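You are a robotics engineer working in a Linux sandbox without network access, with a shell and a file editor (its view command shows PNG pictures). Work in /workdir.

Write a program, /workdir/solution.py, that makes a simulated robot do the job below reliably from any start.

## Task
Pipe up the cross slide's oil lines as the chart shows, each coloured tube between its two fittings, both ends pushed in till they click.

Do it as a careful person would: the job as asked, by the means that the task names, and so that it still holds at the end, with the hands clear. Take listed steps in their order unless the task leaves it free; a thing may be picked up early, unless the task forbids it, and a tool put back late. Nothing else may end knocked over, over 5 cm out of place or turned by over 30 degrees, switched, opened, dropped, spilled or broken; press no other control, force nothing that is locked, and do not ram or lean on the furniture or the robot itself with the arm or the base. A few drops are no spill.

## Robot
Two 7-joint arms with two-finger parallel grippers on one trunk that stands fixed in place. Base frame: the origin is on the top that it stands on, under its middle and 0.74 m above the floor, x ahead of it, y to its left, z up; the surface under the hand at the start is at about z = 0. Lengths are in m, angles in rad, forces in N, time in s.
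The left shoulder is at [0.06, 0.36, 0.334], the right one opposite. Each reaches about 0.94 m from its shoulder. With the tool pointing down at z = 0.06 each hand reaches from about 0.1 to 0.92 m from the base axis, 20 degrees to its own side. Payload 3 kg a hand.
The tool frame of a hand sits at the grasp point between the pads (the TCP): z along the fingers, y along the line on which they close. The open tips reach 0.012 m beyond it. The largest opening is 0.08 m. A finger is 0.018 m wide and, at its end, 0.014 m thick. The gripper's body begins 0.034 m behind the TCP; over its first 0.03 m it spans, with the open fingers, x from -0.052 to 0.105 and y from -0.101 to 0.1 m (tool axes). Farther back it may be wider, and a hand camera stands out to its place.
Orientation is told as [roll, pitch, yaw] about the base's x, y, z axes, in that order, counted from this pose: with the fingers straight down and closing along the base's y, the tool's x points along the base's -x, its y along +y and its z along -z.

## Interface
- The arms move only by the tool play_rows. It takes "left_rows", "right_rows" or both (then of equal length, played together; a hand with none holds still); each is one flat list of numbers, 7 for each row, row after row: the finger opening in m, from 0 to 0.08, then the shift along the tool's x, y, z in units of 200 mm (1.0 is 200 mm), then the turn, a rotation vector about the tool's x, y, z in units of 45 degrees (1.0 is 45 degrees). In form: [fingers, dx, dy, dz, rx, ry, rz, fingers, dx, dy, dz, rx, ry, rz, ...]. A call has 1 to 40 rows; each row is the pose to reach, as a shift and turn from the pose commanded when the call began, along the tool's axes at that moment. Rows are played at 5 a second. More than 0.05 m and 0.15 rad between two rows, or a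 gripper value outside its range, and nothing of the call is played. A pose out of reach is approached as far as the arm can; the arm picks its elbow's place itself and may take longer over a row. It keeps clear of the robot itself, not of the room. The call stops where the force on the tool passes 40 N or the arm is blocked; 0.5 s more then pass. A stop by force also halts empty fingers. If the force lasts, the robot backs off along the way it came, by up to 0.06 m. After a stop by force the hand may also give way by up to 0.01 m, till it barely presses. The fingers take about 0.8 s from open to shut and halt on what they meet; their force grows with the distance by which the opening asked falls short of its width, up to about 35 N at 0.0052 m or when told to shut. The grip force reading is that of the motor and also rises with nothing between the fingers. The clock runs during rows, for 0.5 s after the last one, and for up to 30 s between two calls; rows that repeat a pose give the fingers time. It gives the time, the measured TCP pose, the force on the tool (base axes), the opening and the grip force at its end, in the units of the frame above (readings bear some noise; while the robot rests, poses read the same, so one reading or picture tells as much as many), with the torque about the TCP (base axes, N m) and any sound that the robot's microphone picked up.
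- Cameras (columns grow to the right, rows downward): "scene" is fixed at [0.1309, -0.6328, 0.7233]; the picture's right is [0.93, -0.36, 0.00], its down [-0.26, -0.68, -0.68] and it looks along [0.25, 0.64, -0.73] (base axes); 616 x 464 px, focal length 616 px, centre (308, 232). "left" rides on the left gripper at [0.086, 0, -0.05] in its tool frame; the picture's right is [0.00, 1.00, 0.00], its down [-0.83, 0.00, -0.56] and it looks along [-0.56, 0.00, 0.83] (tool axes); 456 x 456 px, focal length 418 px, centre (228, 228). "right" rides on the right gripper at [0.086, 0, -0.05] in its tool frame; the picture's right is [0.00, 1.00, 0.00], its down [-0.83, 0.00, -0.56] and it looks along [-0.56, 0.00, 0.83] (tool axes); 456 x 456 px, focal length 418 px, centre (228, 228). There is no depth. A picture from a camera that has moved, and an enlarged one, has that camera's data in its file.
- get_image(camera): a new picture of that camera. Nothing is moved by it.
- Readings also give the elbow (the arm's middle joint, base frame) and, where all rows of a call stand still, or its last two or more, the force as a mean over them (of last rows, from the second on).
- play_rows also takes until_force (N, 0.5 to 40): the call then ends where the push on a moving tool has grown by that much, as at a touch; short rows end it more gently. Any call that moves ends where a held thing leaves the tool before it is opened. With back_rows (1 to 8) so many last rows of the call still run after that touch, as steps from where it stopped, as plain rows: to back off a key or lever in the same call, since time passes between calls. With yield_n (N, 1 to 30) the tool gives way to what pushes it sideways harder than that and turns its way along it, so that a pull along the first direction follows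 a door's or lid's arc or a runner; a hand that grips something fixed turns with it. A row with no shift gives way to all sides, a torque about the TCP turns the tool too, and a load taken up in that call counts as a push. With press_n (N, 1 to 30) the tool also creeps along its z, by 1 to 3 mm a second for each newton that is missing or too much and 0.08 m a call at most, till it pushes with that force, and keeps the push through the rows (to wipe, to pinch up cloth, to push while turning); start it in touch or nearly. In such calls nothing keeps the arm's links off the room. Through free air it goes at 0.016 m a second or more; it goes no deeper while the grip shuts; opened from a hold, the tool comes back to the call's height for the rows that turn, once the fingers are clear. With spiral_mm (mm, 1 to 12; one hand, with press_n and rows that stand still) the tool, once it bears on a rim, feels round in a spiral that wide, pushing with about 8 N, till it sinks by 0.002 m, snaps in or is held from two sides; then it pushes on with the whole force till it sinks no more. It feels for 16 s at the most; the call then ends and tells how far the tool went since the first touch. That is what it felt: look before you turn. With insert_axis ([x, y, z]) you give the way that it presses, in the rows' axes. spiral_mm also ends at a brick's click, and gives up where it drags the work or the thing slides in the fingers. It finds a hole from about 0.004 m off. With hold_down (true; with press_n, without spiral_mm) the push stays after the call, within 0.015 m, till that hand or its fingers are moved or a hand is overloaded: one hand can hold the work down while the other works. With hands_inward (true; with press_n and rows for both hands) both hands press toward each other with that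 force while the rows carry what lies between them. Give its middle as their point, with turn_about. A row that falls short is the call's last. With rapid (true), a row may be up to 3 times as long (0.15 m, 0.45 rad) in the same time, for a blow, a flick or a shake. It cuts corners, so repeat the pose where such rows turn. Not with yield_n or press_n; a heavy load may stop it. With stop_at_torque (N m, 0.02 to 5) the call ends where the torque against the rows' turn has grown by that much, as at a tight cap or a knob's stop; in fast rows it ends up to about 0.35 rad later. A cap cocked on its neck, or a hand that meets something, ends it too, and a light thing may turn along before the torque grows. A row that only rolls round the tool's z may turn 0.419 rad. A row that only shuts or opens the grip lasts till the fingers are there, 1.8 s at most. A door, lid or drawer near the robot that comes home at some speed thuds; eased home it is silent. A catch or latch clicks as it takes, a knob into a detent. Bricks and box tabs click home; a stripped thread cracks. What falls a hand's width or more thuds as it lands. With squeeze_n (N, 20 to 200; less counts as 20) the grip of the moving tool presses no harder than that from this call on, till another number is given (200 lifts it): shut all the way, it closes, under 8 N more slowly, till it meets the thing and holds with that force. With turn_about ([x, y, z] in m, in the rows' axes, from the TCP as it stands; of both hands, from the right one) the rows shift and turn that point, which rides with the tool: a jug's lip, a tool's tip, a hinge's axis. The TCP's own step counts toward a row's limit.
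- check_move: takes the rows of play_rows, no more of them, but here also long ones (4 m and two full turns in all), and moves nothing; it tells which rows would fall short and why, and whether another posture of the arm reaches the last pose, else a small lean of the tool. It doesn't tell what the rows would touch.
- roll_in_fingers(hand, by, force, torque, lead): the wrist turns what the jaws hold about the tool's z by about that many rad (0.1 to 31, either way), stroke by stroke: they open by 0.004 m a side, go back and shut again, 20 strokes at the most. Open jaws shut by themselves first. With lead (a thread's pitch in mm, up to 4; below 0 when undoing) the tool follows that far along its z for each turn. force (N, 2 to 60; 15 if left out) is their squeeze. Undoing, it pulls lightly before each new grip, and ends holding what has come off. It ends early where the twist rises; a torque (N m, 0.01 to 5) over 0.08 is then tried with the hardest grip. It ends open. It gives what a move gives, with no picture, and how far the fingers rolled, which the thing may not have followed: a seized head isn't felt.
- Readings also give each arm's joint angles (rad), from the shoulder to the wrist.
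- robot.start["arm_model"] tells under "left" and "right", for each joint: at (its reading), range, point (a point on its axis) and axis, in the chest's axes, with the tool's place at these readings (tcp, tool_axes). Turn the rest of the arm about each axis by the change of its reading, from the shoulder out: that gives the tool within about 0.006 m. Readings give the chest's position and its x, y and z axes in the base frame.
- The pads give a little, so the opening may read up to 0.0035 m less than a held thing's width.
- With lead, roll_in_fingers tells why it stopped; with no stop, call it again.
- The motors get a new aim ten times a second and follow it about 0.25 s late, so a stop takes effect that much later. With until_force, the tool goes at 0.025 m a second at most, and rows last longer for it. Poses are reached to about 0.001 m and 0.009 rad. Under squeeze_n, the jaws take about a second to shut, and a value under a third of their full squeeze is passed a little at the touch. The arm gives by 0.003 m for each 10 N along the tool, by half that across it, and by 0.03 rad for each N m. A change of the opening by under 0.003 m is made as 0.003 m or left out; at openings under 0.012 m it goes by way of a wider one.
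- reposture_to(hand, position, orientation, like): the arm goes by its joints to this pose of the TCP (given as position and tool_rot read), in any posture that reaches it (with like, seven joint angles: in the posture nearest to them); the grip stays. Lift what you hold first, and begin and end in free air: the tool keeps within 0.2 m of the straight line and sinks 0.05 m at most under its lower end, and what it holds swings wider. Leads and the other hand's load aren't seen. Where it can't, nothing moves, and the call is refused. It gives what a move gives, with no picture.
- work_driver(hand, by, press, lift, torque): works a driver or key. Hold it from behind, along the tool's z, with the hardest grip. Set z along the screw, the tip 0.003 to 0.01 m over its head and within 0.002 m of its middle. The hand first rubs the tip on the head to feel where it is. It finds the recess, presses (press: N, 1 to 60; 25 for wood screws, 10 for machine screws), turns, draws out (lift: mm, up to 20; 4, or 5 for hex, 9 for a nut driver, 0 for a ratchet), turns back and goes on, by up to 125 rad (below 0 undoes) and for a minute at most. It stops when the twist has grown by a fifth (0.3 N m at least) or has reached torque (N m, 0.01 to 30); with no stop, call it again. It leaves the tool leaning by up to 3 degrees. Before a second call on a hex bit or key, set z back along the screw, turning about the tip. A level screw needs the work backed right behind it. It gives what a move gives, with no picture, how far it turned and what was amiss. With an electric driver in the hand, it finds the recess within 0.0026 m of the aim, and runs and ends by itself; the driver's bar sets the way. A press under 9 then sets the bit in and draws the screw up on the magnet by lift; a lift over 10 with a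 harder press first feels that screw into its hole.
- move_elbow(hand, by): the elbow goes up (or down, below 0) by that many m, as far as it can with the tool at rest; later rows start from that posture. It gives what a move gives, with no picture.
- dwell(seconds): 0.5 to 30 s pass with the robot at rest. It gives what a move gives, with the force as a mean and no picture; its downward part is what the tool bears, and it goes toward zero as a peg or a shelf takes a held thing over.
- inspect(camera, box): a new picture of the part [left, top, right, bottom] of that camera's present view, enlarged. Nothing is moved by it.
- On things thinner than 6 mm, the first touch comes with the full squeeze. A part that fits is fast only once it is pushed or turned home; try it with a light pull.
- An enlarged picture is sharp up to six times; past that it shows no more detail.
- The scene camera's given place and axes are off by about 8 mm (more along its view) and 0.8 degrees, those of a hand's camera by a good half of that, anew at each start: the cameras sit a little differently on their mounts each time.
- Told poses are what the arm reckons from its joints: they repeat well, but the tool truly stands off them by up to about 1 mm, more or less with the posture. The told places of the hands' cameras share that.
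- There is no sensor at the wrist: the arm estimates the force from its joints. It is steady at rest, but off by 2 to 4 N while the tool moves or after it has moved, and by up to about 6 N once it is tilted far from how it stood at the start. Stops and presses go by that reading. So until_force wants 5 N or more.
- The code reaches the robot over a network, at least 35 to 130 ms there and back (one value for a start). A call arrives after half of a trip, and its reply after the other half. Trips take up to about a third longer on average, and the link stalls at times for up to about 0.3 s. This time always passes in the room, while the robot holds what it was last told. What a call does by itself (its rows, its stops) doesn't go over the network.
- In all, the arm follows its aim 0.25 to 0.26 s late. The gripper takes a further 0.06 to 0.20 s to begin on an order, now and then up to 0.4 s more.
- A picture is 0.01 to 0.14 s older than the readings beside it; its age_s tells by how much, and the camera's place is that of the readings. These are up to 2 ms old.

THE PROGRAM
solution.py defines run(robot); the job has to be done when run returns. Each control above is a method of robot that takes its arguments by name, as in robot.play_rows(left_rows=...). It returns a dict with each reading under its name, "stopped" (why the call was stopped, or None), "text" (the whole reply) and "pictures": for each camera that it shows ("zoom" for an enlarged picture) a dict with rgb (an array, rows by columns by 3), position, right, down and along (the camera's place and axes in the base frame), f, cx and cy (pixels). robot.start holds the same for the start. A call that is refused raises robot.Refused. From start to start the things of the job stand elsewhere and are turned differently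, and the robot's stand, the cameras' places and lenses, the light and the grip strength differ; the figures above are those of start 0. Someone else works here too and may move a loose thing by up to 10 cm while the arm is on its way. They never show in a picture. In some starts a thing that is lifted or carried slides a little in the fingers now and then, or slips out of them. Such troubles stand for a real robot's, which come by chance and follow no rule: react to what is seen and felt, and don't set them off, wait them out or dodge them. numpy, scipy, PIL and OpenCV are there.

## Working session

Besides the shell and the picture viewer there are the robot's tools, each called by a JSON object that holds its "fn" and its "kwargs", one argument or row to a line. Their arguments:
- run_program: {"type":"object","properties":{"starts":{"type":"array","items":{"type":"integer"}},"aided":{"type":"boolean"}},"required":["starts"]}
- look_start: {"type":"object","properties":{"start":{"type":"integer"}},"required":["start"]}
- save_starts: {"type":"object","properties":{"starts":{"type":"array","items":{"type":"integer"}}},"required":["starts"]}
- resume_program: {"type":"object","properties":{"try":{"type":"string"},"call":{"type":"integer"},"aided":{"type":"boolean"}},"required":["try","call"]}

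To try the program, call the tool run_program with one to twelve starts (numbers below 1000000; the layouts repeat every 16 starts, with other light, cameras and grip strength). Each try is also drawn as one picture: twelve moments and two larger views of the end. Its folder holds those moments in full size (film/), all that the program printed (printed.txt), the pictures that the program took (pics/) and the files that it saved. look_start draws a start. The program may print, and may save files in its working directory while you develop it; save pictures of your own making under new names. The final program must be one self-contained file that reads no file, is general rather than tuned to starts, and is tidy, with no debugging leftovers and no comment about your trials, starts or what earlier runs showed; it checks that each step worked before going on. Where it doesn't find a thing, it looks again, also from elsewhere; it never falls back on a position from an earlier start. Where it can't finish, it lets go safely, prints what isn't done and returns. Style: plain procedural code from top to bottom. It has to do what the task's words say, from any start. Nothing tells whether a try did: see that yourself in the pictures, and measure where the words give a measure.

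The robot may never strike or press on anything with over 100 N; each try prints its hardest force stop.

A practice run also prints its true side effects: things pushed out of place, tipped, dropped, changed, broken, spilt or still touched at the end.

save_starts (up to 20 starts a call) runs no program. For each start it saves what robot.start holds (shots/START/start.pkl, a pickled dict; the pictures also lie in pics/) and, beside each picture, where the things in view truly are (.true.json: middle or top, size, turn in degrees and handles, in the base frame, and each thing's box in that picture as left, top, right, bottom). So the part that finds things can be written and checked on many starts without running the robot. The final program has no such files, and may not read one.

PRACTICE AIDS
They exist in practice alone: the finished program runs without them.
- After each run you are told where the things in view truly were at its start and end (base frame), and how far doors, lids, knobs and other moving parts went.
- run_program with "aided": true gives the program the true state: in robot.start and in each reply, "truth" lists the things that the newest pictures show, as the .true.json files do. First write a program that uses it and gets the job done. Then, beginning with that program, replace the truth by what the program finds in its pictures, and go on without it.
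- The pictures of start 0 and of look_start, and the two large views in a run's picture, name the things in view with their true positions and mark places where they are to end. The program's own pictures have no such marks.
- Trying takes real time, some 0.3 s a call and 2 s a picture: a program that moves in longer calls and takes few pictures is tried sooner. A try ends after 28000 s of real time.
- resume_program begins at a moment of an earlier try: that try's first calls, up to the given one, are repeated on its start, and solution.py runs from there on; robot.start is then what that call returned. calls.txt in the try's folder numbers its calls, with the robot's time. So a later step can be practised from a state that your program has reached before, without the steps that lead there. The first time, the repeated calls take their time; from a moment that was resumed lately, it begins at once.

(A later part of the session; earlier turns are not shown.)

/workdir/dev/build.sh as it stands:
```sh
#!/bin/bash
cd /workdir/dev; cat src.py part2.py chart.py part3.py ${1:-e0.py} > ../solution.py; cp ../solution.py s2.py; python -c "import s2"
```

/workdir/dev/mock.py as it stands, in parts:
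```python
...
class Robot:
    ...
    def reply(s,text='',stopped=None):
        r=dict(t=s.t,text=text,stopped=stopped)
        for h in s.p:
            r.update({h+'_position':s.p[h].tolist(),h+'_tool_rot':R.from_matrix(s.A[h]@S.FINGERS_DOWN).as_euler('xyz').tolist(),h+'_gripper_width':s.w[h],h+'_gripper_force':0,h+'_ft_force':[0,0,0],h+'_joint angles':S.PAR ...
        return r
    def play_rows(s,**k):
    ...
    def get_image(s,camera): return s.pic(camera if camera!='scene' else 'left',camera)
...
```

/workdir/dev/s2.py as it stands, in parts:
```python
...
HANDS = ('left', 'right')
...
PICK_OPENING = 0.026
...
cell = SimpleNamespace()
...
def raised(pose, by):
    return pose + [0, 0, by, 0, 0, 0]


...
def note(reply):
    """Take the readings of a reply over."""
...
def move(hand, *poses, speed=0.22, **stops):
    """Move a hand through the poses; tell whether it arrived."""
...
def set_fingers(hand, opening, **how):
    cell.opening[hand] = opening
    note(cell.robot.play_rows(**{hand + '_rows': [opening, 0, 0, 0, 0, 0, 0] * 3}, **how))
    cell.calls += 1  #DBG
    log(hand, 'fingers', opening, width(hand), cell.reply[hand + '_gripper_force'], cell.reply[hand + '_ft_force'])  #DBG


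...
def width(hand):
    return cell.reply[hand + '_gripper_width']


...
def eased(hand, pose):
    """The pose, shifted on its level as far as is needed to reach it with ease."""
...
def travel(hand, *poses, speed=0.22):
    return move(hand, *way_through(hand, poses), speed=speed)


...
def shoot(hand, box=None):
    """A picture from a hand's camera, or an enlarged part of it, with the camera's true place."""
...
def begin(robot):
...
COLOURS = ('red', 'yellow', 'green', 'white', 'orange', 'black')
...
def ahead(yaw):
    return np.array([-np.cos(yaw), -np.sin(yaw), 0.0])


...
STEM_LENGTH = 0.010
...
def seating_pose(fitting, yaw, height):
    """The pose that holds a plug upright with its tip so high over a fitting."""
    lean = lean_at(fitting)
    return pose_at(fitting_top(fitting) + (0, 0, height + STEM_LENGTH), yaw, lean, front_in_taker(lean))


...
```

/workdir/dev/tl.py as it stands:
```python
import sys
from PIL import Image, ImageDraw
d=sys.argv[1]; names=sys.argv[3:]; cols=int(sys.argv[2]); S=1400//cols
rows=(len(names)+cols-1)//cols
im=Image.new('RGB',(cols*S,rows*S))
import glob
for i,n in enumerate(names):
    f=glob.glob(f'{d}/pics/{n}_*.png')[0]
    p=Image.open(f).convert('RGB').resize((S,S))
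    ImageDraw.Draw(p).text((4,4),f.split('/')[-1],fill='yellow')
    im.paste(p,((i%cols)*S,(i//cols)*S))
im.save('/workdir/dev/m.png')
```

View /workdir/dev/m.png

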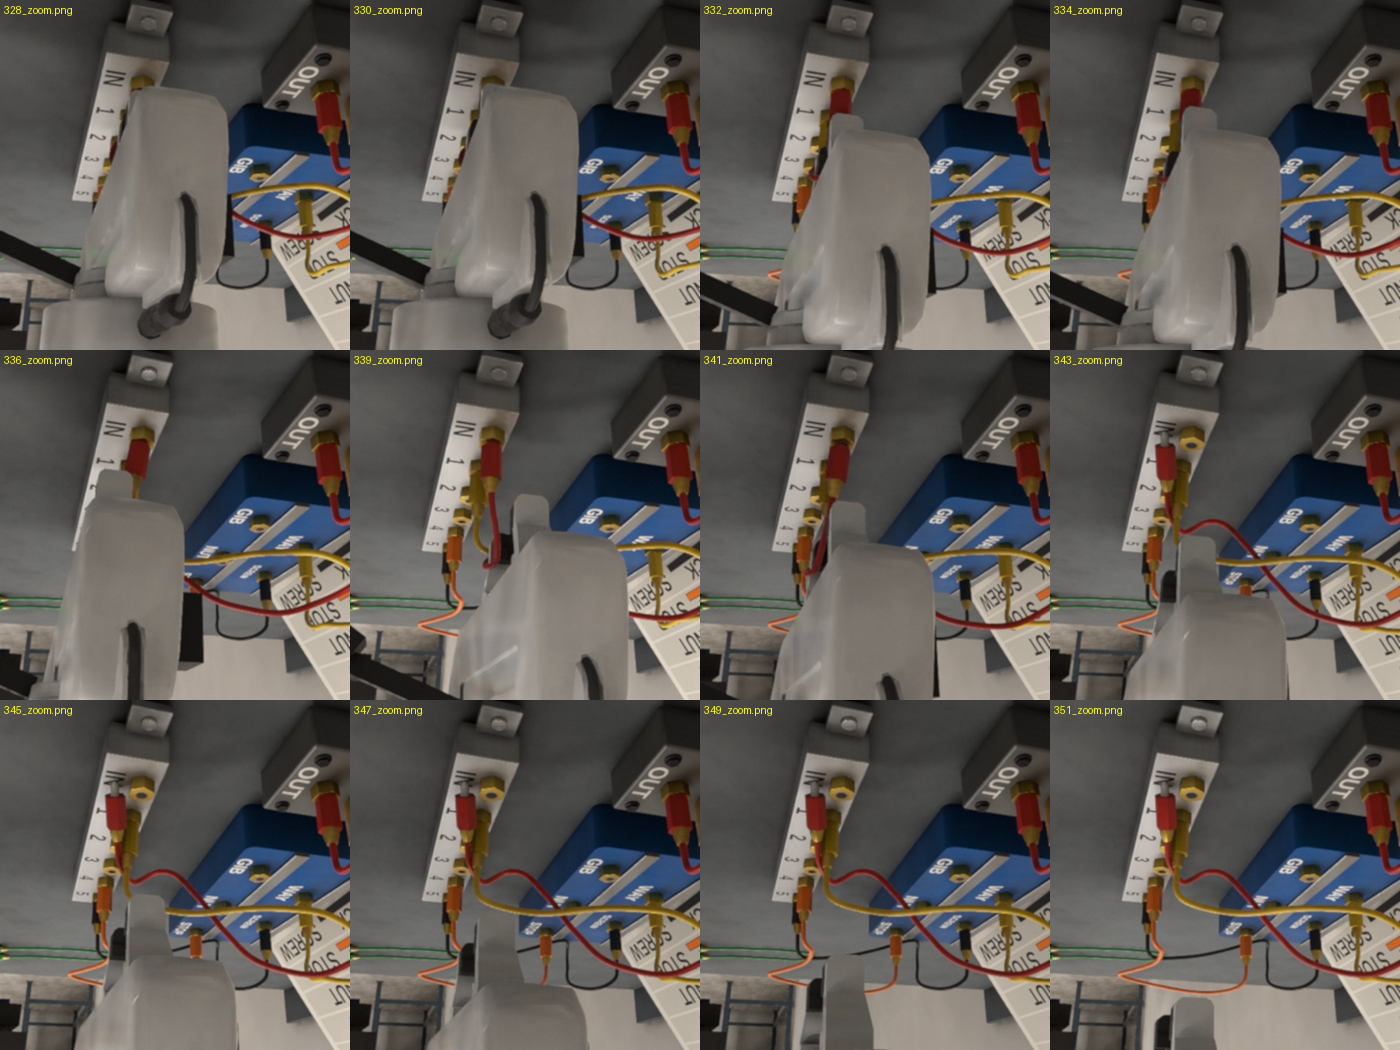

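```bash
cd /workdir/dev; cat > x0.py <<'E'

def restore(robot, rig, seats):
    begin(robot)
    cell.rig = np.array(rig)
    cell.seated = {n: SimpleNamespace(colour=c, hand=h, yaw=y, lift=0.0, misses=0, pushed_again=False) for n, (c, h, y) in seats.items()}
    cell.lines = {'red': ('OUT', 'IN'), 'yellow': ('1', 'WAY'), 'green': ('2', 'GIB'), 'white': ('3', 'NUT'), 'orange': ('4', 'STOP'), 'black': ('5', 'SCREW')}
    cell.partner = {a: b for ends in cell.lines.values() for a, b in (ends, ends[::-1])}
    cell.places = {c: cell.rig[:3] for c in COLOURS}
    cell.colour = 'red'
E
cat x0.py > x1.py; cat >> x1.py <<'E'
def run(robot):
    restore(robot, [0.3192, 0.15 if robot.start['t'] > 600 else 0.05, 0, 0], {'OUT': ('red', 'left', -0.35), '1': ('yellow', 'left', 0), 'WAY': ('yellow', 'left', 0)})
    cell.opening['right'] = 0.0
    def see(tag):
        print(tag, np.round(cell.reply['right_ft_force'], 1), np.round((cell.pose['right'] - here)[:3] * 1000), cell.popped, cell.reply['stopped'])
    hand, fitting = 'right', 'IN'
    set_fingers(hand, PICK_OPENING)
    here = cell.pose[hand]
    move(hand, raised(here, 0.02), speed=0.1); see('up')
    set_fingers(hand, 0.04); see('wide')
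    for aside in (0, 0.018, -0.018):
        start = here + np.r_[aside * ahead(here[3]), 0, 0, 0]
        move(hand, raised(start, 0.028), speed=0.04); see('start')
        free = move(hand, raised(start, 0.08), speed=0.012, until_force=5); see(aside)
        if free: break
        move(hand, raised(start, 0.028), speed=0.04)
    travel(hand, eased(hand, raised(here, 0.16)), speed=0.12); see('end')
E
./build.sh x1.py
```

```text
(no output)
```

{"fn": "resume_program", "kwargs": {
  "try": "040_start110",
  "call": 282,
  "aided": true
}}

```text
start 110: the program ran to its end; ended at 705 s after 12 calls; force stops 0; side effects: none; picture: runs/042_start110/film.png
truly, at the start (base frame, m): red oil tube middle [0.518, -0.14, 0.003]; red tube end middle [0.427, -0.08, 0.006], turned -110.0 degrees; red tube end middle [0.41, -0.127, 0.006], turned -110.0 degrees; yellow oil tube middle [0.365, 0.397, 0.003]; yellow tube end middle [0.255, 0.421, 0.006], turned -88.0 degrees; yellow tube end middle [0.263, 0.369, 0.006], turned -96.0 degrees; green oil tube middle [0.305, -0.276, 0.003]; green tube end middle [0.199, -0.252, 0.006], turned -89.0 degrees; green tube end middle [0.199, -0.302, 0.006], turned -89.0 degrees; white oil tube middle [0.483, 0.606, 0.003]; white tube end middle [0.377, 0.58, 0.006], turned -63.0 degrees; white tube end middle [0.4, 0.535, 0.006], turned -63.0 degrees; orange oil tube middle [0.439, 0.4, 0.004]; orange tube end middle [0.336, 0.443, 0.007], turned -108.0 degrees; orange tube end middle [0.332, 0.393, 0.006], turned -99.0 degrees; black oil tube middle [0.37, -0.06, 0.003]
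truly, at the end (base frame, m): red oil tube middle [0.398, 0.254, 0.108]; red tube end middle [0.427, 0.285, 0.05], turned -19.0 degrees; red tube end middle [0.319, 0.249, 0.045], turned -60.0 degrees; yellow oil tube middle [0.425, 0.213, 0.106]; yellow tube end middle [0.494, 0.137, 0.058], turned 121.0 degrees; yellow tube end middle [0.319, 0.21, 0.044], turned 57.0 degrees; white oil tube middle [0.483, 0.606, 0.003]; white tube end middle [0.377, 0.58, 0.006], turned -62.0 degrees; white tube end middle [0.4, 0.535, 0.006], turned -63.0 degrees; oil line chart middle [0.649, 0.111, 0.133], turned -84.0 degrees; clutch spring middle [0.41, 0.793, 0.026], turned -90.0 degrees; splined steel plate middle [0.32, 0.793, 0.026], turned -5.0 degrees
up [ 0.4  0.4 -1.9] [ 0. -0. 19.] False None
wide [ 0.3  0.6 -1.8] [ 0.  0. 20.] False None
start [ 1.1  1.5 -2.8] [ 0.  1. 28.] False None
0 [ 2.1  1.6 -2.4] [ 0.  0. 36.] False stopped in row 7 (right hand): the force on the tool changed by as much as was asked; the commanded pose now lies on the row's line, as far along as the tool got
start [ 3.4  1.1 -3.2] [-18.  -0.  28.] False None
0.018 [ 2.   3.  -3.6] [-18.   0.  36.] False stopped in row 7 (right hand): the force on the tool changed by as much as was asked; the commanded pose now lies on the row's line, as far along as the tool got
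start [-1.1  1.2  1.2] [18. -0. 28.] False None
-0.018 [-0.7  1.1 -0.5] [19.  0. 80.] False None
end [ 0.  -0.4 -0.6] [ -1.   0. 160.] False None
```

{"fn": "resume_program", "kwargs": {
  "try": "035_start91",
  "call": 93,
  "aided": true
}}

```text
start 91: the program ran to its end; ended at 244 s after 12 calls; force stops 0; side effects: none; picture: runs/043_start91/film.png
truly, at the start (base frame, m): red oil tube middle [0.51, -0.26, 0.003]; red tube end middle [0.435, -0.179, 0.006], turned -94.0 degrees; red tube end middle [0.431, -0.229, 0.006], turned -94.0 degrees; yellow oil tube middle [0.3, 0.183, 0.011]; yellow tube end middle [0.23, 0.264, 0.006], turned -126.0 degrees; yellow tube end middle [0.2, 0.224, 0.006], turned -126.0 degrees; green oil tube middle [0.454, -0.385, 0.003]; green tube end middle [0.366, -0.321, 0.006], turned -113.0 degrees; green tube end middle [0.346, -0.367, 0.006], turned -113.0 degrees; white oil tube middle [0.355, 0.398, 0.003]; white tube end middle [0.267, 0.463, 0.006], turned -114.0 degrees; white tube end middle [0.247, 0.417, 0.006], turned -114.0 degrees; orange oil tube middle [0.475, 0.285, 0.003]; orange tube end middle [0.373, 0.323, 0.006], turned -97.0 degrees; orange tube end middle [0.367, 0.273, 0.006], turned -97.0 degrees; black oil tube middle [0.308, -0.182, 0.003]
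truly, at the end (base frame, m): red oil tube middle [0.348, 0.176, 0.057]; red tube end middle [0.318, 0.149, 0.045], turned 27.0 degrees; red tube end middle [0.427, 0.185, 0.05], turned -19.0 degrees; yellow oil tube middle [0.3, 0.183, 0.011]; yellow tube end middle [0.23, 0.264, 0.006], turned -126.0 degrees; yellow tube end middle [0.2, 0.224, 0.006], turned -126.0 degrees; green oil tube middle [0.454, -0.385, 0.003]; green tube end middle [0.366, -0.321, 0.006], turned -113.0 degrees; green tube end middle [0.346, -0.367, 0.006], turned -113.0 degrees; white oil tube middle [0.355, 0.398, 0.003]; white tube end middle [0.267, 0.463, 0.006], turned -114.0 degrees; white tube end middle [0.247, 0.417, 0.006], turned -114.0 degrees; orange oil tube middle [0.475, 0.286, 0.003]; orange tube end middle [0.373, 0.323, 0.006], turned -97.0 degrees; orange tube end middle [0.366, 0.273, 0.006], turned -93.0 degrees; black oil tube middle [0.308, -0.182, 0.003]
up [ 0.3 -1.8 -1. ] [ 0. -1. 19.] False None
wide [-0.7 -1.2 -0.7] [ 0. -0. 20.] False None
start [-1.2 -0.6 -0.3] [ 0.  0. 28.] False None
0 [-0.3 -1.5 -2.4] [ 0.  1. 52.] False stopped in row 14 (right hand): the force on the tool changed by as much as was asked; the commanded pose now lies on the row's line, as far along as the tool got
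start [ 0.8 -1.1 -0.3] [-18.  -1.  28.] False None
0.018 [ 0.9  0.4 -2.2] [-17.   0.  47.] False stopped in row 12 (right hand): the force on the tool changed by as much as was asked; the commanded pose now lies on the row's line, as far along as the tool got
start [-0.2 -2.8 -2.2] [18.  0. 27.] False None
-0.018 [-1.9 -2.8 -2.3] [18.  0. 80.] False None
end [0.1 0.1 0. ] [  0.   0. 161.] False None
```

{"fn": "resume_program", "kwargs": {
  "try": "035_start75",
  "call": 92,
  "aided": true
}}

```text
start 75: the program ran to its end; ended at 233 s after 12 calls; force stops 0; side effects: none; picture: runs/044_start75/film.png
truly, at the start (base frame, m): red oil tube middle [0.51, -0.26, 0.003]; red tube end middle [0.435, -0.179, 0.006], turned -94.0 degrees; red tube end middle [0.431, -0.229, 0.006], turned -94.0 degrees; yellow oil tube middle [0.3, 0.183, 0.011]; yellow tube end middle [0.23, 0.264, 0.006], turned -126.0 degrees; yellow tube end middle [0.2, 0.224, 0.006], turned -126.0 degrees; green oil tube middle [0.454, -0.385, 0.003]; green tube end middle [0.366, -0.321, 0.006], turned -113.0 degrees; green tube end middle [0.346, -0.367, 0.006], turned -113.0 degrees; white oil tube middle [0.355, 0.398, 0.003]; white tube end middle [0.267, 0.463, 0.006], turned -114.0 degrees; white tube end middle [0.247, 0.417, 0.006], turned -114.0 degrees; orange oil tube middle [0.475, 0.285, 0.003]; orange tube end middle [0.373, 0.323, 0.006], turned -97.0 degrees; orange tube end middle [0.367, 0.273, 0.006], turned -97.0 degrees; black oil tube middle [0.308, -0.182, 0.003]
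truly, at the end (base frame, m): red oil tube middle [0.348, 0.175, 0.058]; red tube end middle [0.318, 0.149, 0.045], turned 59.0 degrees; red tube end middle [0.427, 0.185, 0.051], turned -19.0 degrees; yellow oil tube middle [0.3, 0.183, 0.011]; yellow tube end middle [0.23, 0.264, 0.006], turned -126.0 degrees; yellow tube end middle [0.2, 0.224, 0.006], turned -126.0 degrees; green oil tube middle [0.454, -0.385, 0.003]; green tube end middle [0.346, -0.367, 0.006], turned -113.0 degrees; white oil tube middle [0.355, 0.398, 0.003]; white tube end middle [0.267, 0.463, 0.006], turned -114.0 degrees; white tube end middle [0.247, 0.417, 0.006], turned -114.0 degrees; orange oil tube middle [0.475, 0.285, 0.003]; orange tube end middle [0.373, 0.323, 0.006], turned -97.0 degrees; orange tube end middle [0.367, 0.273, 0.006], turned -96.0 degrees; black oil tube middle [0.308, -0.182, 0.003]; clutch spring middle [0.41, 0.693, 0.026], turned -90.0 degrees
up [ 0.5 -0.3 -1.7] [ 0.  0. 20.] False None
wide [ 0.6  0.2 -1.7] [ 0.  0. 20.] False None
start [ 0.2  0.8 -1.8] [-0. -1. 28.] False None
0 [ 1.  -0.5 -2.3] [ 1.  1. 49.] False stopped in row 13 (right hand): the force on the tool changed by as much as was asked; the commanded pose now lies on the row's line, as far along as the tool got
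start [ 0.6  0.7 -1.1] [-18.   1.  28.] False None
0.018 [ 0.9  0.5 -2.5] [-18.   0.  46.] False stopped in row 11 (right hand): the force on the tool changed by as much as was asked; the commanded pose now lies on the row's line, as far along as the tool got
start [-1.  -1.1 -1.3] [18. -0. 28.] False None
-0.018 [ 1.1 -1.  -2.3] [17.  1. 81.] False None
end [ 0.7 -1.8 -1.5] [  1.  -0. 160.] False None
```

```bash
cd /workdir/dev; cat x0.py > x1.py; cat >> x1.py <<'E'
def run(robot):
    restore(robot, [0.3192, 0.15, 0, 0], {'OUT': ('red', 'left', -0.35), '1': ('yellow', 'left', 0), 'WAY': ('yellow', 'left', 0)})
    hand = 'left'
    print(robot.start['text'][:500], robot.start['text'][-300:])
    grip = seating_pose('OUT', cell.pose[hand][3], -STEM_LENGTH)
    print(cell.pose[hand], np.round((cell.pose[hand] - grip) * 1000, 1))
    cell.opening[hand] = PICK_OPENING
    def see(tag):
        print(tag, np.round(cell.reply['left_ft_force'], 1), np.round((cell.pose['left'] - grip) * 1000), width(hand), cell.reply['left_gripper_force'], cell.popped, cell.reply['stopped'], [t['centre'] for t in cell.robot.get_image(camera='scene').get('truth', []) if t['name'] == 'red tube end'])
        shoot('left', [128, 240, 328, 440])
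    see('start')
    rows = [value for opening in (0.022, 0.018, 0.015, 0.012, 0.0, 0.0) for value in (opening, 0, 0, 0, 0, 0, 0)]
    note(cell.robot.play_rows(**{hand + '_rows': rows}, yield_n=3, squeeze_n=20)); see('shut')
    set_fingers(hand, 0.0, squeeze_n=200); see('firm')
    for i in range(5):
        move(hand, raised(cell.pose[hand], 0.005), speed=0.012); see(i)
E
./build.sh x1.py
```

```text
(no output)
```

{"fn": "resume_program", "kwargs": {
  "try": "040_start110",
  "call": 361,
  "aided": true
}}

```text
start 110: the program ran to its end; ended at 811 s after 23 calls; force stops 0; side effects: red tube a is still touched; red tube is still touched; picture: runs/045_start110/film.png
truly, at the start (base frame, m): red oil tube middle [0.518, -0.14, 0.003]; red tube end middle [0.427, -0.08, 0.006], turned -110.0 degrees; red tube end middle [0.41, -0.127, 0.006], turned -110.0 degrees; yellow oil tube middle [0.365, 0.397, 0.003]; yellow tube end middle [0.255, 0.421, 0.006], turned -88.0 degrees; yellow tube end middle [0.263, 0.369, 0.006], turned -96.0 degrees; green oil tube middle [0.305, -0.276, 0.003]; green tube end middle [0.199, -0.252, 0.006], turned -89.0 degrees; green tube end middle [0.199, -0.302, 0.006], turned -89.0 degrees; white oil tube middle [0.483, 0.606, 0.003]; white tube end middle [0.377, 0.58, 0.006], turned -63.0 degrees; white tube end middle [0.4, 0.535, 0.006], turned -63.0 degrees; orange oil tube middle [0.439, 0.4, 0.004]; orange tube end middle [0.336, 0.443, 0.007], turned -108.0 degrees; orange tube end middle [0.332, 0.393, 0.006], turned -99.0 degrees; black oil tube middle [0.37, -0.06, 0.003]
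truly, at the end (base frame, m): red oil tube middle [0.415, 0.256, 0.086]; red tube end middle [0.433, 0.278, 0.069], turned 5.0 degrees; yellow oil tube middle [0.428, 0.208, 0.057]; yellow tube end middle [0.494, 0.137, 0.058], turned 121.0 degrees; yellow tube end middle [0.319, 0.21, 0.044], turned 57.0 degrees; green oil tube middle [0.305, -0.276, 0.003]; green tube end middle [0.199, -0.252, 0.006], turned -89.0 degrees; green tube end middle [0.199, -0.302, 0.006], turned -89.0 degrees; white oil tube middle [0.483, 0.606, 0.003]; white tube end middle [0.377, 0.58, 0.006], turned -62.0 degrees; white tube end middle [0.4, 0.535, 0.006], turned -63.0 degrees; orange oil tube middle [0.349, -0.006, 0.089]; orange tube end middle [0.431, 0.011, 0.058], turned 120.0 degrees; orange tube end middle [0.319, 0.09, 0.044], turned -123.0 degrees; black oil tube middle [0.427, 0.012, 0.074]; black tube end middle [0.319, 0.05, 0.044], turned -122.0 degrees
t: 793.6
left_position: [0.4184, 0.2879, 0.0634]
left_tool_rot: [0.005, -0.347, -0.353]
left_ft_force: [0.4, 0.0, 1.6]
left_ft_torque: [-0.13, -0.06, 0.1]
left_gripper_width: 0.0262
left_gripper_force: 0.0
left_joint angles: [2.588, -0.372, -2.323, 2.93, 0.51, -0.454, -0.672]
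left_elbow: [0.234, 0.3969, 0.6081]
right_position: [0.4001, -0.5803, 0.3799]
right_tool_rot: [-0.002, 0.598, -0.002]
right_ft_force: [-0.8, -2.0, -0.1]
right_ft_torque: [-0.14, -0.11, -0.22]
right_gripper_width: 0.08
right gripper_force: 0.1
right_joint angles: [-0.185, -0.124, -0.244, 2.059, -0.267, 1.756, -0.393]
right_elbow: [0.096, -0.387, 0.6579]
left joints allow a turn about the tool's z of: [3.316, -3.142]
chest position: [-0.0002, -0.0001, 0.334]
chest axes: [[1.0, 0.0, 0.0], [0.0, 1.0, 0.0], [0.0, 0.0, 1.0]]
[ 0.4184      0.2879      0.0634     -0.3512996  -0.347004    0.00470198] [-1.1  0.1  0.8  0.   2.1  4.7]
start [0.4 0.  1.6] [-1.  0.  1.  0.  2.  5.] 0.0262 0.0 False None [[0.387, 0.232, 0.014]]
shut [0.6 0.9 2.2] [ -1.   1.   2. -16. -14.  39.] 0.0126 18.5 False None [[0.428, 0.285, 0.05], [0.388, 0.233, 0.014]]
firm [1.  0.8 2.4] [ -1.   1.   3. -16. -16.  43.] 0.012 34.8 False None [[0.428, 0.285, 0.05], [0.388, 0.233, 0.014]]
0 [ 1.   0.7 -0.9] [ -1.   1.   6. -16. -14.  39.] 0.0114 34.6 False None [[0.428, 0.285, 0.051], [0.388, 0.232, 0.014]]
1 [ -0.3   0.4 -11.2] [ -1.   0.  10. -15.  -9.  39.] 0.0112 34.9 False None [[0.428, 0.285, 0.053], [0.387, 0.232, 0.014]]
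2 [ 0.5 -1.  -1.3] [ -1.   1.  17. -12. -16.  41.] 0.0022 34.9 True None [[0.434, 0.278, 0.059], [0.388, 0.233, 0.015]]
3 [-0.1 -0.9 -1.5] [ -1.   1.  21. -10. -16.  41.] 0.0022 34.8 True None [[0.434, 0.278, 0.064], [0.387, 0.233, 0.015]]
4 [ 0.  -1.  -0.9] [ -2.   1.  26. -12. -16.  41.] 0.0022 35.2 True None [[0.433, 0.278, 0.069], [0.387, 0.233, 0.015]]
```

```bash
cd /workdir/runs/040_start100; awk 'BEGIN{p=0} {d=$2-p; p=$2; s=substr($4,1,3); if (s=="pla") printf "%.1f ", d; else if (s=="get") printf "\n[%s %s]G ", $1,$2; else printf "%s ", substr(s,1,1)} END{print ""}' calls.txt; ls pics | grep -v json | grep -v zoom | tr '\n' ' '
```

```text
3.6 2.6 3.4 
[4 9.7]G 1.8 
[6 11.6]G 2.6 
[8 14.4]G 2.9 
[10 17.4]G 2.9 
[12 20.4]G 3.9 4.0 
[15 28.4]G 2.7 
[17 31.2]G 2.9 
[19 34.2]G 2.8 
[21 37.2]G 3.1 
[23 40.4]G 1.8 
[25 42.4]G 2.5 
[27 45.0]G 2.4 
[29 47.5]G 2.5 
[31 50.1]G 4.4 1.9 
[34 56.5]G 27.9 
[36 84.5]G 3.3 i 3.1 c 2.9 2.2 1.8 1.2 2.6 1.5 2.0 2.7 
[49 108.1]G 3.3 i 3.1 c 2.8 2.2 1.8 1.3 2.0 6.8 4.2 2.6 1.6 1.4 1.9 4.4 4.8 4.7 1.2 2.3 1.9 3.8 1.4 1.4 1.6 2.2 1.9 3.2 
[78 178.2]G 3.3 i 5.3 2.5 c 3.5 2.3 2.0 1.7 2.7 4.2 4.0 2.7 1.4 1.4 1.8 4.8 2.4 2.3 1.7 3.6 1.4 1.4 1.6 2.3 1.8 3.2 
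[106 243.8]G 3.9 r 5.4 i 2.7 c 2.8 2.2 2.0 1.2 2.1 6.7 1.4 1.8 1.4 1.4 1.8 5.0 
[125 288.6]G 3.0 i 4.4 c 2.9 2.2 1.8 1.3 2.0 4.4 4.2 2.6 1.6 1.4 1.9 4.4 4.7 4.8 1.2 2.2 1.7 3.9 1.4 1.4 1.8 2.4 1.8 3.4 
[154 357.8]G 2.7 
[156 360.6]G 3.5 i 5.1 c 2.8 1.9 1.3 1.4 1.8 4.4 
[167 383.1]G 3.4 5.4 i 5.3 4.2 c 3.2 2.2 2.5 1.2 2.0 4.1 1.4 1.8 1.6 1.4 1.9 5.1 4.7 r 2.6 
[189 441.9]G 3.3 i 4.6 c 3.3 2.2 1.8 1.2 2.0 6.3 2.2 1.4 1.8 1.4 1.4 1.8 5.1 3.8 
[208 485.9]G 2.4 
[210 488.4]G 3.1 
[212 491.6]G 3.9 i 6.2 c 2.8 2.2 1.8 1.2 2.0 3.6 1.4 1.8 1.4 1.5 1.8 5.2 
[229 528.7]G 3.2 i 2.8 c 2.8 2.2 2.0 1.2 2.1 4.9 4.2 2.6 1.6 1.9 1.8 4.8 2.5 2.2 2.0 3.6 1.4 1.4 1.6 2.4 1.8 4.2 2.7 
[257 592.9]G 2.2 i 2.9 c 4.2 2.2 2.4 1.3 2.0 6.4 2.6 1.4 1.8 1.7 1.6 2.0 5.0 1.2 
[276 634.1]G 3.3 i 5.7 c 2.2 2.2 1.8 1.2 2.1 6.2 4.2 2.6 1.6 1.5 2.0 4.5 r 4.8 4.6 1.2 2.2 2.4 8.1 1.4 1.4 1.6 2.5 1.8 3.2 
[306 713.5]G 3.5 5.4 i 5.4 3.6 c 2.8 2.2 1.8 1.2 2.0 5.1 1.8 3.4 2.6 1.6 1.7 1.8 4.9 r 2.4 2.2 2.0 3.6 1.4 1.5 1.6 2.2 1.8 3.7 2.4 
[338 791.9]G 3.0 i 2.5 c 2.2 2.3 1.8 1.7 2.0 6.6 4.3 2.6 1.6 1.4 1.8 4.5 4.4 4.6 1.2 2.2 2.0 3.0 1.5 1.4 1.6 2.2 1.8 3.2 
[367 859.6]G 3.2 i 4.6 c 2.9 2.4 1.8 1.2 2.1 6.2 2.7 1.4 1.8 1.4 1.4 1.8 5.1 4.6 r 2.8 
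[388 910.8]G 3.2 i 4.2 c 2.8 2.2 2.4 1.2 2.1 4.2 1.4 1.8 1.4 1.5 2.0 4.4 
[405 946.1]G 3.2 i 4.2 c 2.8 2.3 2.5 1.2 2.0 6.2 2.4 1.4 1.8 1.6 1.5 1.8 5.0 4.2 3.6 
[425 994.2]G 3.2 i 5.0 c 2.8 2.2 2.0 1.2 2.1 3.8 3.8 2.6 2.1 2.9 1.4 1.2 r 6.2 3.0 1.4 1.8 1.4 1.5 1.8 5.0 3.6 
[452 1059.7]G 5.7 3.7 i 5.4 c 2.8 2.2 2.3 1.2 2.0 3.7 3.6 2.6 1.6 1.6 1.9 4.8 2.6 2.2 2.2 3.5 1.6 1.4 1.8 2.4 1.8 3.0 
[480 1127.7]G 3.2 i 3.2 c 3.0 2.3 1.8 1.2 2.0 7.0 1.4 2.0 1.5 1.4 1.8 5.0 1.2 
[498 1166.0]G 3.0 i 5.5 c 2.3 2.3 1.8 1.2 2.0 6.7 4.2 2.6 1.6 1.4 1.8 4.4 5.6 5.0 1.2 2.4 2.0 3.6 1.8 1.4 1.6 2.5 1.8 3.1 
[527 1239.2]G 3.1 i 5.6 c 3.2 2.2 2.1 1.2 2.0 3.6 4.4 2.6 1.6 1.4 1.8 4.9 r 2.4 2.2 2.0 3.4 1.5 1.4 1.4 2.7 2.0 1.8 3.8 
[556 1305.8]G 3.3 i 3.4 c 2.2 2.3 1.8 1.2 2.1 6.5 4.2 2.6 1.6 1.4 1.9 4.4 4.4 4.6 1.2 2.2 1.8 4.7 1.4 1.4 1.8 2.4 1.9 3.2 
[585 1376.0]G 3.0 i 4.6 c 2.2 2.3 1.8 1.3 2.0 4.2 3.8 2.6 1.7 2.2 2.0 4.8 r 2.4 2.3 2.1 3.7 1.4 1.4 1.6 2.5 1.8 2.8 i i i i i i i i i i i i 2.1 i i i i i i i i i i i i 4.1 3.9 i i i i i i i i i i i i 2.0 i i i i i i i i i i i i 10.1 1.2 
000_left.png 000_right.png 000_scene.png 005_left.png 008_left.png 010_left.png 013_left.png 015_left.png 019_right.png 022_right.png 024_right.png 027_right.png 029_right.png 032_right.png 034_right.png 037_right.png 039_right.png 043_left.png 046_left.png 063_left.png 100_right.png 133_left.png 155_right.png 188_left.png 190_left.png 202_left.png 226_left.png 247_left.png 249_left.png 251_left.png 270_left.png 300_left.png 320_left.png 352_right.png 386_left.png 417_right.png 439_left.png 456_left.png 477_right.png 506_right.png 535_right.png 553_right.png 584_left.png 614_right.png 644_left.png 
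```

View /workdir/runs/040_start100/film.png

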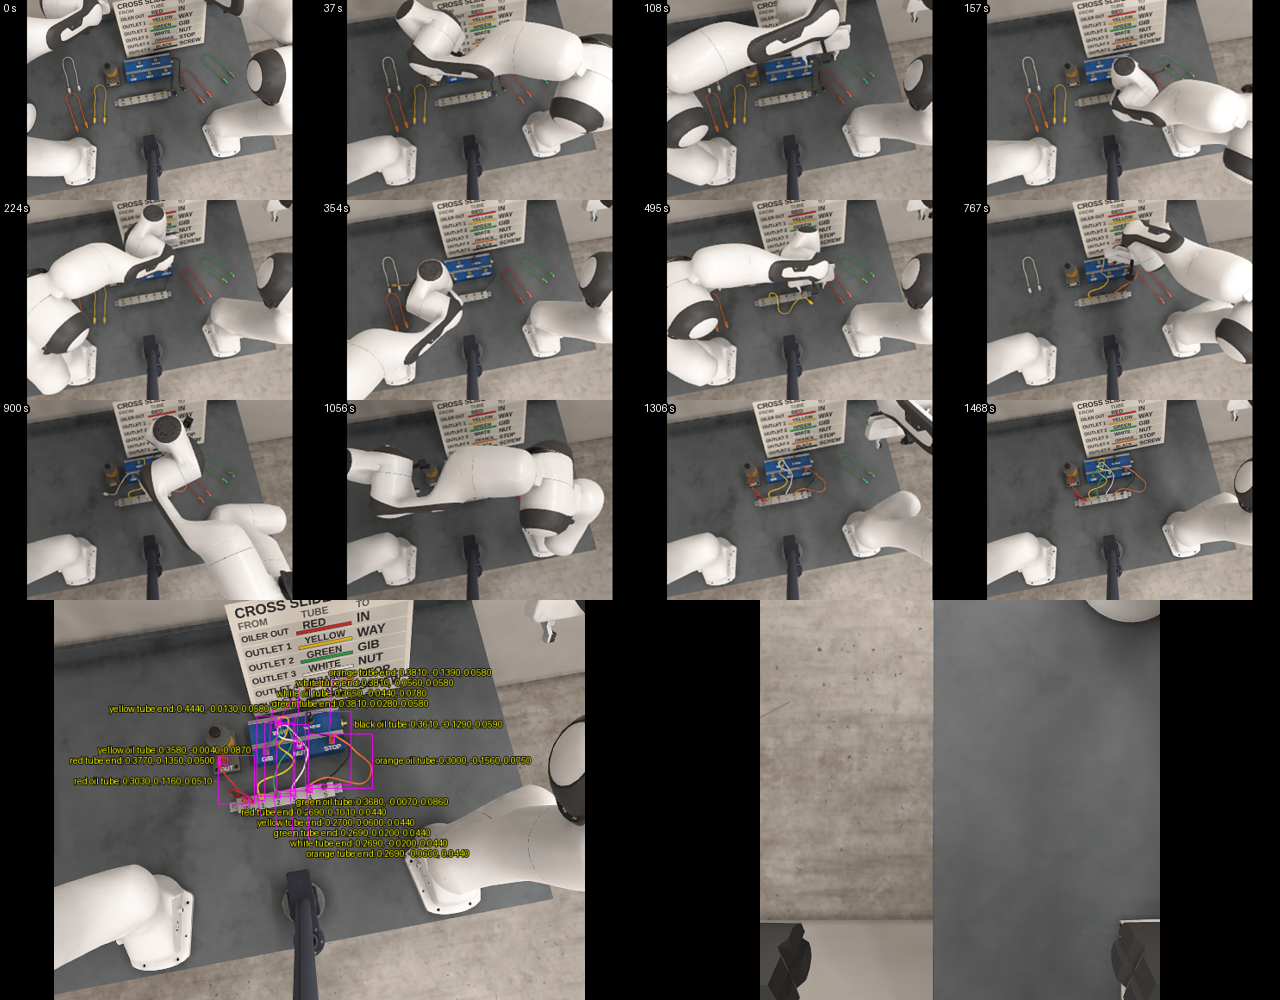

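```bash
cd /workdir/dev; cat x0.py > x1.py; cat >> x1.py <<'E'
def run(robot):
    restore(robot, [0.2692, 0.0, 0, 0], {})
    print(robot.start['text'][:900], robot.start['text'][-300:])
    def see(tag):
        r = cell.robot.get_image(camera='scene')
        print(tag, [(np.round(cell.reply[h + '_ft_force'], 1), width(h), np.round(cell.pose[h], 3)) for h in HANDS], cell.reply['stopped'], [(t['name'], t['centre']) for t in r.get('truth', []) if t['name'].endswith('tube end') and t['centre'][2] > 0.1])
        shoot('left', [108, 170, 348, 410]); shoot('right', [108, 170, 348, 410])
    see('start')
    set_fingers('left', 0.0); see('shut')
    set_fingers('left', 0.04); see('open')
E
./build.sh x1.py; cd ../runs/040_start100; python3 /workdir/dev/tl.py . 3 $(ls pics | grep png | sed 's/_.*//' | awk '$1>=456 && $1<=510')
```

```text
(no output)
```

{"fn": "resume_program", "kwargs": {
  "try": "040_start100",
  "call": 437,
  "aided": true
}}

```text
start 100: the program ran to its end; ended at 1029 s after 11 calls; force stops 0; side effects: white tube b is still touched; white tube is still touched; picture: runs/046_start100/film.png
truly, at the start (base frame, m): red oil tube middle [0.31, -0.266, 0.003]; red tube end middle [0.205, -0.293, 0.006], turned -62.0 degrees; red tube end middle [0.228, -0.337, 0.006], turned -62.0 degrees; yellow oil tube middle [0.301, 0.218, 0.003]; yellow tube end middle [0.2, 0.258, 0.006], turned -98.0 degrees; yellow tube end middle [0.192, 0.208, 0.006], turned -98.0 degrees; green oil tube middle [0.385, -0.398, 0.003]; green tube end middle [0.283, -0.437, 0.006], turned -56.0 degrees; green tube end middle [0.31, -0.478, 0.006], turned -56.0 degrees; white oil tube middle [0.482, 0.353, 0.003]; white tube end middle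 [0.374, 0.366, 0.006], turned -84.0 degrees; white tube end middle [0.378, 0.316, 0.006], turned -84.0 degrees; orange oil tube middle [0.285, 0.349, 0.003]; orange tube end middle [0.176, 0.35, 0.006], turned -78.0 degrees; orange tube end middle [0.187, 0.302, 0.006], turned -78.0 degrees; black oil tube middle [0.378, -0.191, 0.003]
truly, at the end (base frame, m): red oil tube middle [0.331, -0.25, 0.003]; red tube end middle [0.226, -0.286, 0.006], turned -59.0 degrees; red tube end middle [0.257, -0.328, 0.006], turned -59.0 degrees; yellow oil tube middle [0.356, -0.004, 0.085]; yellow tube end middle [0.269, 0.06, 0.044], turned -80.0 degrees; white oil tube middle [0.34, -0.015, 0.169]; white tube end middle [0.269, -0.02, 0.044], turned -123.0 degrees; white tube end middle [0.37, -0.016, 0.229], turned 153.0 degrees; orange oil tube middle [0.3, -0.156, 0.075]; orange tube end middle [0.269, -0.06, 0.044], turned -123.0 degrees; black oil tube middle [0.361, -0.129, 0.059]; black tube end middle [0.269, -0.1, 0.044], turned -122.0 degrees; oil line chart middle [0.598, -0.161, 0.133], turned -88.0 degrees
t: 1023.1
left_position: [0.3763, 0.0004, 0.2293]
left_tool_rot: [-0.871, -0.002, 0.021]
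left_ft_force: [19.8, 2.0, -1.4]
left_ft_torque: [-0.2, 0.53, -0.19]
left_gripper_width: 0.04
left_gripper_force: 0.2
left_joint angles: [-0.147, -0.213, 0.895, 2.621, 1.703, 0.719, -0.635]
left_elbow: [0.0531, 0.294, 0.654]
right_position: [0.3652, -0.0257, 0.2176]
right_tool_rot: [-0.009, -0.826, 1.588]
right_ft_force: [-15.0, -6.2, 0.9]
right_ft_torque: [0.39, -0.32, 0.12]
right_gripper_width: 0.012
right_gripper_force: 30.2
right_joint angles: [0.96, -0.171, -0.209, 2.683, 1.562, 0.541, -2.225]
right_elbow: [0.0891, -0.349, 0.659]
left joints allow a turn about the tool's z of: [2.967, -2.618]
chest position: [0.0001, 0.0001, 0.334]
chest axes: [[1.0, 0.0, 0.0], [0.0, 1.0, 0.0], [0.0, 0.0, 1.0]] ght_gripper_force: 30.2
right_joint angles: [0.96, -0.171, -0.209, 2.683, 1.562, 0.541, -2.225]
right_elbow: [0.0891, -0.349, 0.659]
left joints allow a turn about the tool's z of: [2.967, -2.618]
chest position: [0.0001, 0.0001, 0.334]
chest axes: [[1.0, 0.0, 0.0], [0.0, 1.0, 0.0], [0.0, 0.0, 1.0]]
start [(array([19.8,  2. , -1.4]), 0.04, array([ 0.376,  0.   ,  0.229,  0.019, -0.003, -0.871])), (array([-15. ,  -6.2,   0.9]), 0.012, array([ 0.365, -0.026,  0.218,  1.581, -0.826, -0.006]))] None [('white tube end', [0.364, -0.018, 0.228])]
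shut [(array([19.2, -0.8,  4.3]), 0.0, array([ 0.377, -0.001,  0.231,  0.008, -0.014, -0.874])), (array([-16.1,  -2.6,  -3.6]), 0.0116, array([ 0.364, -0.024,  0.215,  1.589, -0.818, -0.003]))] None [('white tube end', [0.363, -0.015, 0.225])]
open [(array([ 1.7, -0.9, -1.3]), 0.04, array([ 0.381, -0.   ,  0.234,  0.018, -0.025, -0.88 ])), (array([ 0.9, -3. ,  0.2]), 0.0115, array([ 0.37 , -0.025,  0.218,  1.574, -0.822, -0.003]))] None [('white tube end', [0.37, -0.016, 0.228])]
```

View /workdir/dev/m.png

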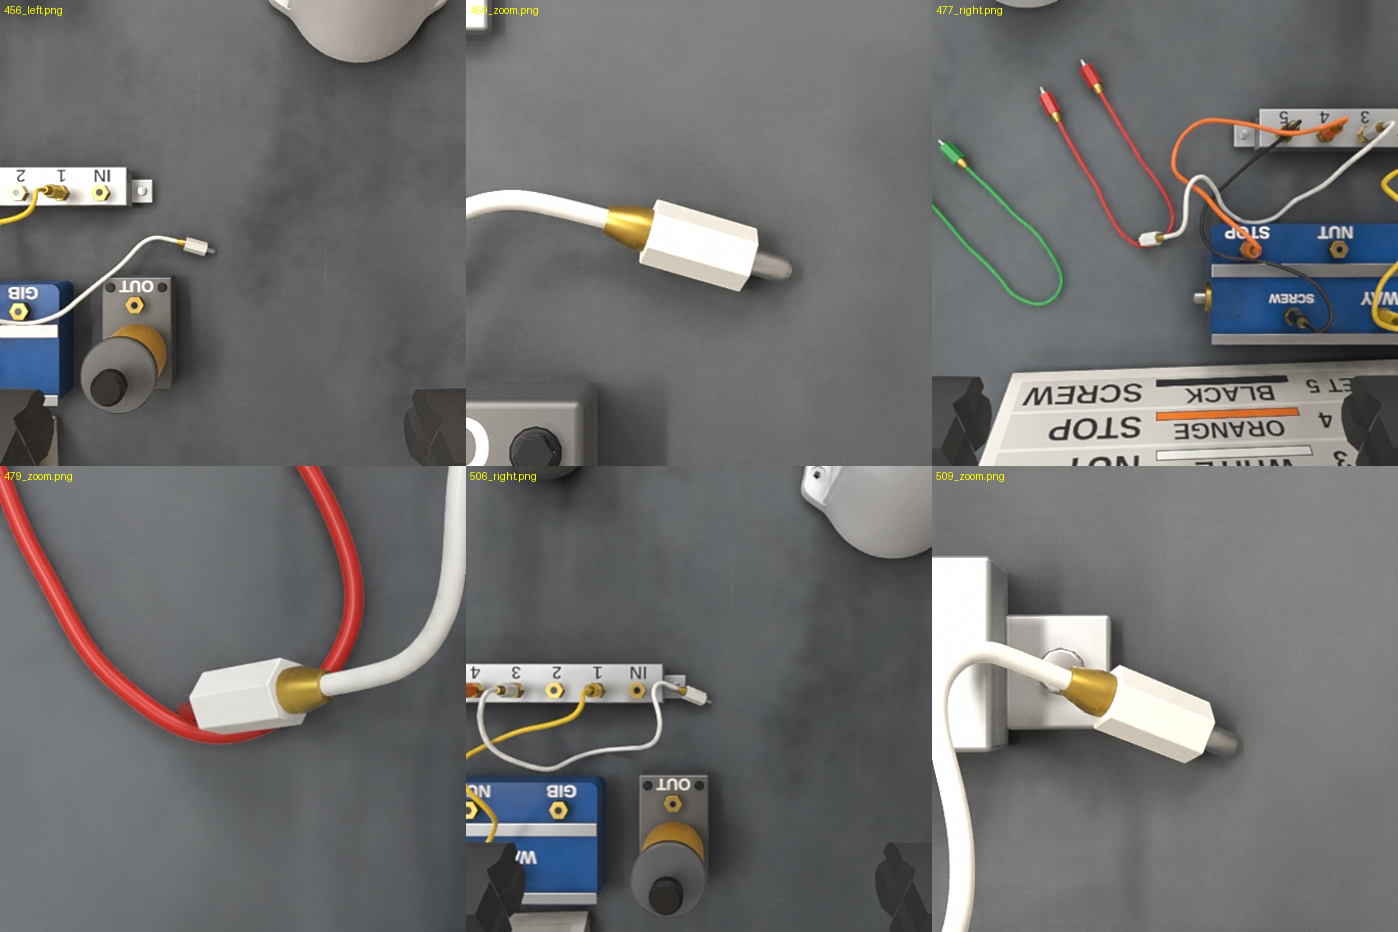

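```bash
cd /workdir/runs/046_start100; python3 /workdir/dev/tl.py . 3 $(ls pics | grep zoom.png | sed 's/_.*//' | tail -6); grep -n -A32 '^def hand_over' /workdir/dev/part3.py
```

```text
332:def hand_over(giver, front, place, lean):
333-    """Pass the plug to the other hand, which leans so on it; tell whether that hand holds it."""
334-    taker, side = OTHER[giver], SIDE[giver]
335-
336-    def giving(back=0.0):
337-        return pose_at(place, -side * np.pi / 2, GIVING_TILT, front + (-0.4 * back, 0, back))
338-
339-    def taking(aside=0.0, back=0.0):
340-        return pose_at(place, 0.0, lean, front_in_taker(lean) + (aside, 0, back), side * TAKING_ROLL)
341-
342-    here, level = cell.pose[giver], place[2] + 0.03
343-    lifted = pose_at((*here[:2], max(level - 0.06, here[2])), here[3])
344-    if not (travel(giver, lifted, pose_at((*place[:2], level), giving()[3]), giving(), speed=0.2) and holding(giver)):
345-        return False
346-    cell.opening[taker] = 0.04
347-    near = travel(taker, raised(taking(0.05, 0.16), 0.05), taking(0.05, 0.06))
348-    near = near and move(taker, taking(0.05), taking(), speed=0.07)
349-    keep('fromQ', pic=small(shoot(taker, [108, 170, 348, 410])))  #DBG
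350-    if near:
351-        set_fingers(taker, 0.0)
352-    if not (near and 0.010 < width(taker) < 0.016):
353-        set_fingers(taker, 0.04)
354-        move(taker, taking(0.05), taking(0.05, 0.10), speed=0.1)
355-        park(taker)
356-        return False
357-    set_fingers(giver, PICK_OPENING)
358-    move(giver, giving(0.08), speed=0.12)
359-    park(giver)
360-    cell.busy = taker
361-    return holding(taker)
362-
363-
364-# ---------------------------------------------------------------- pushing in
```

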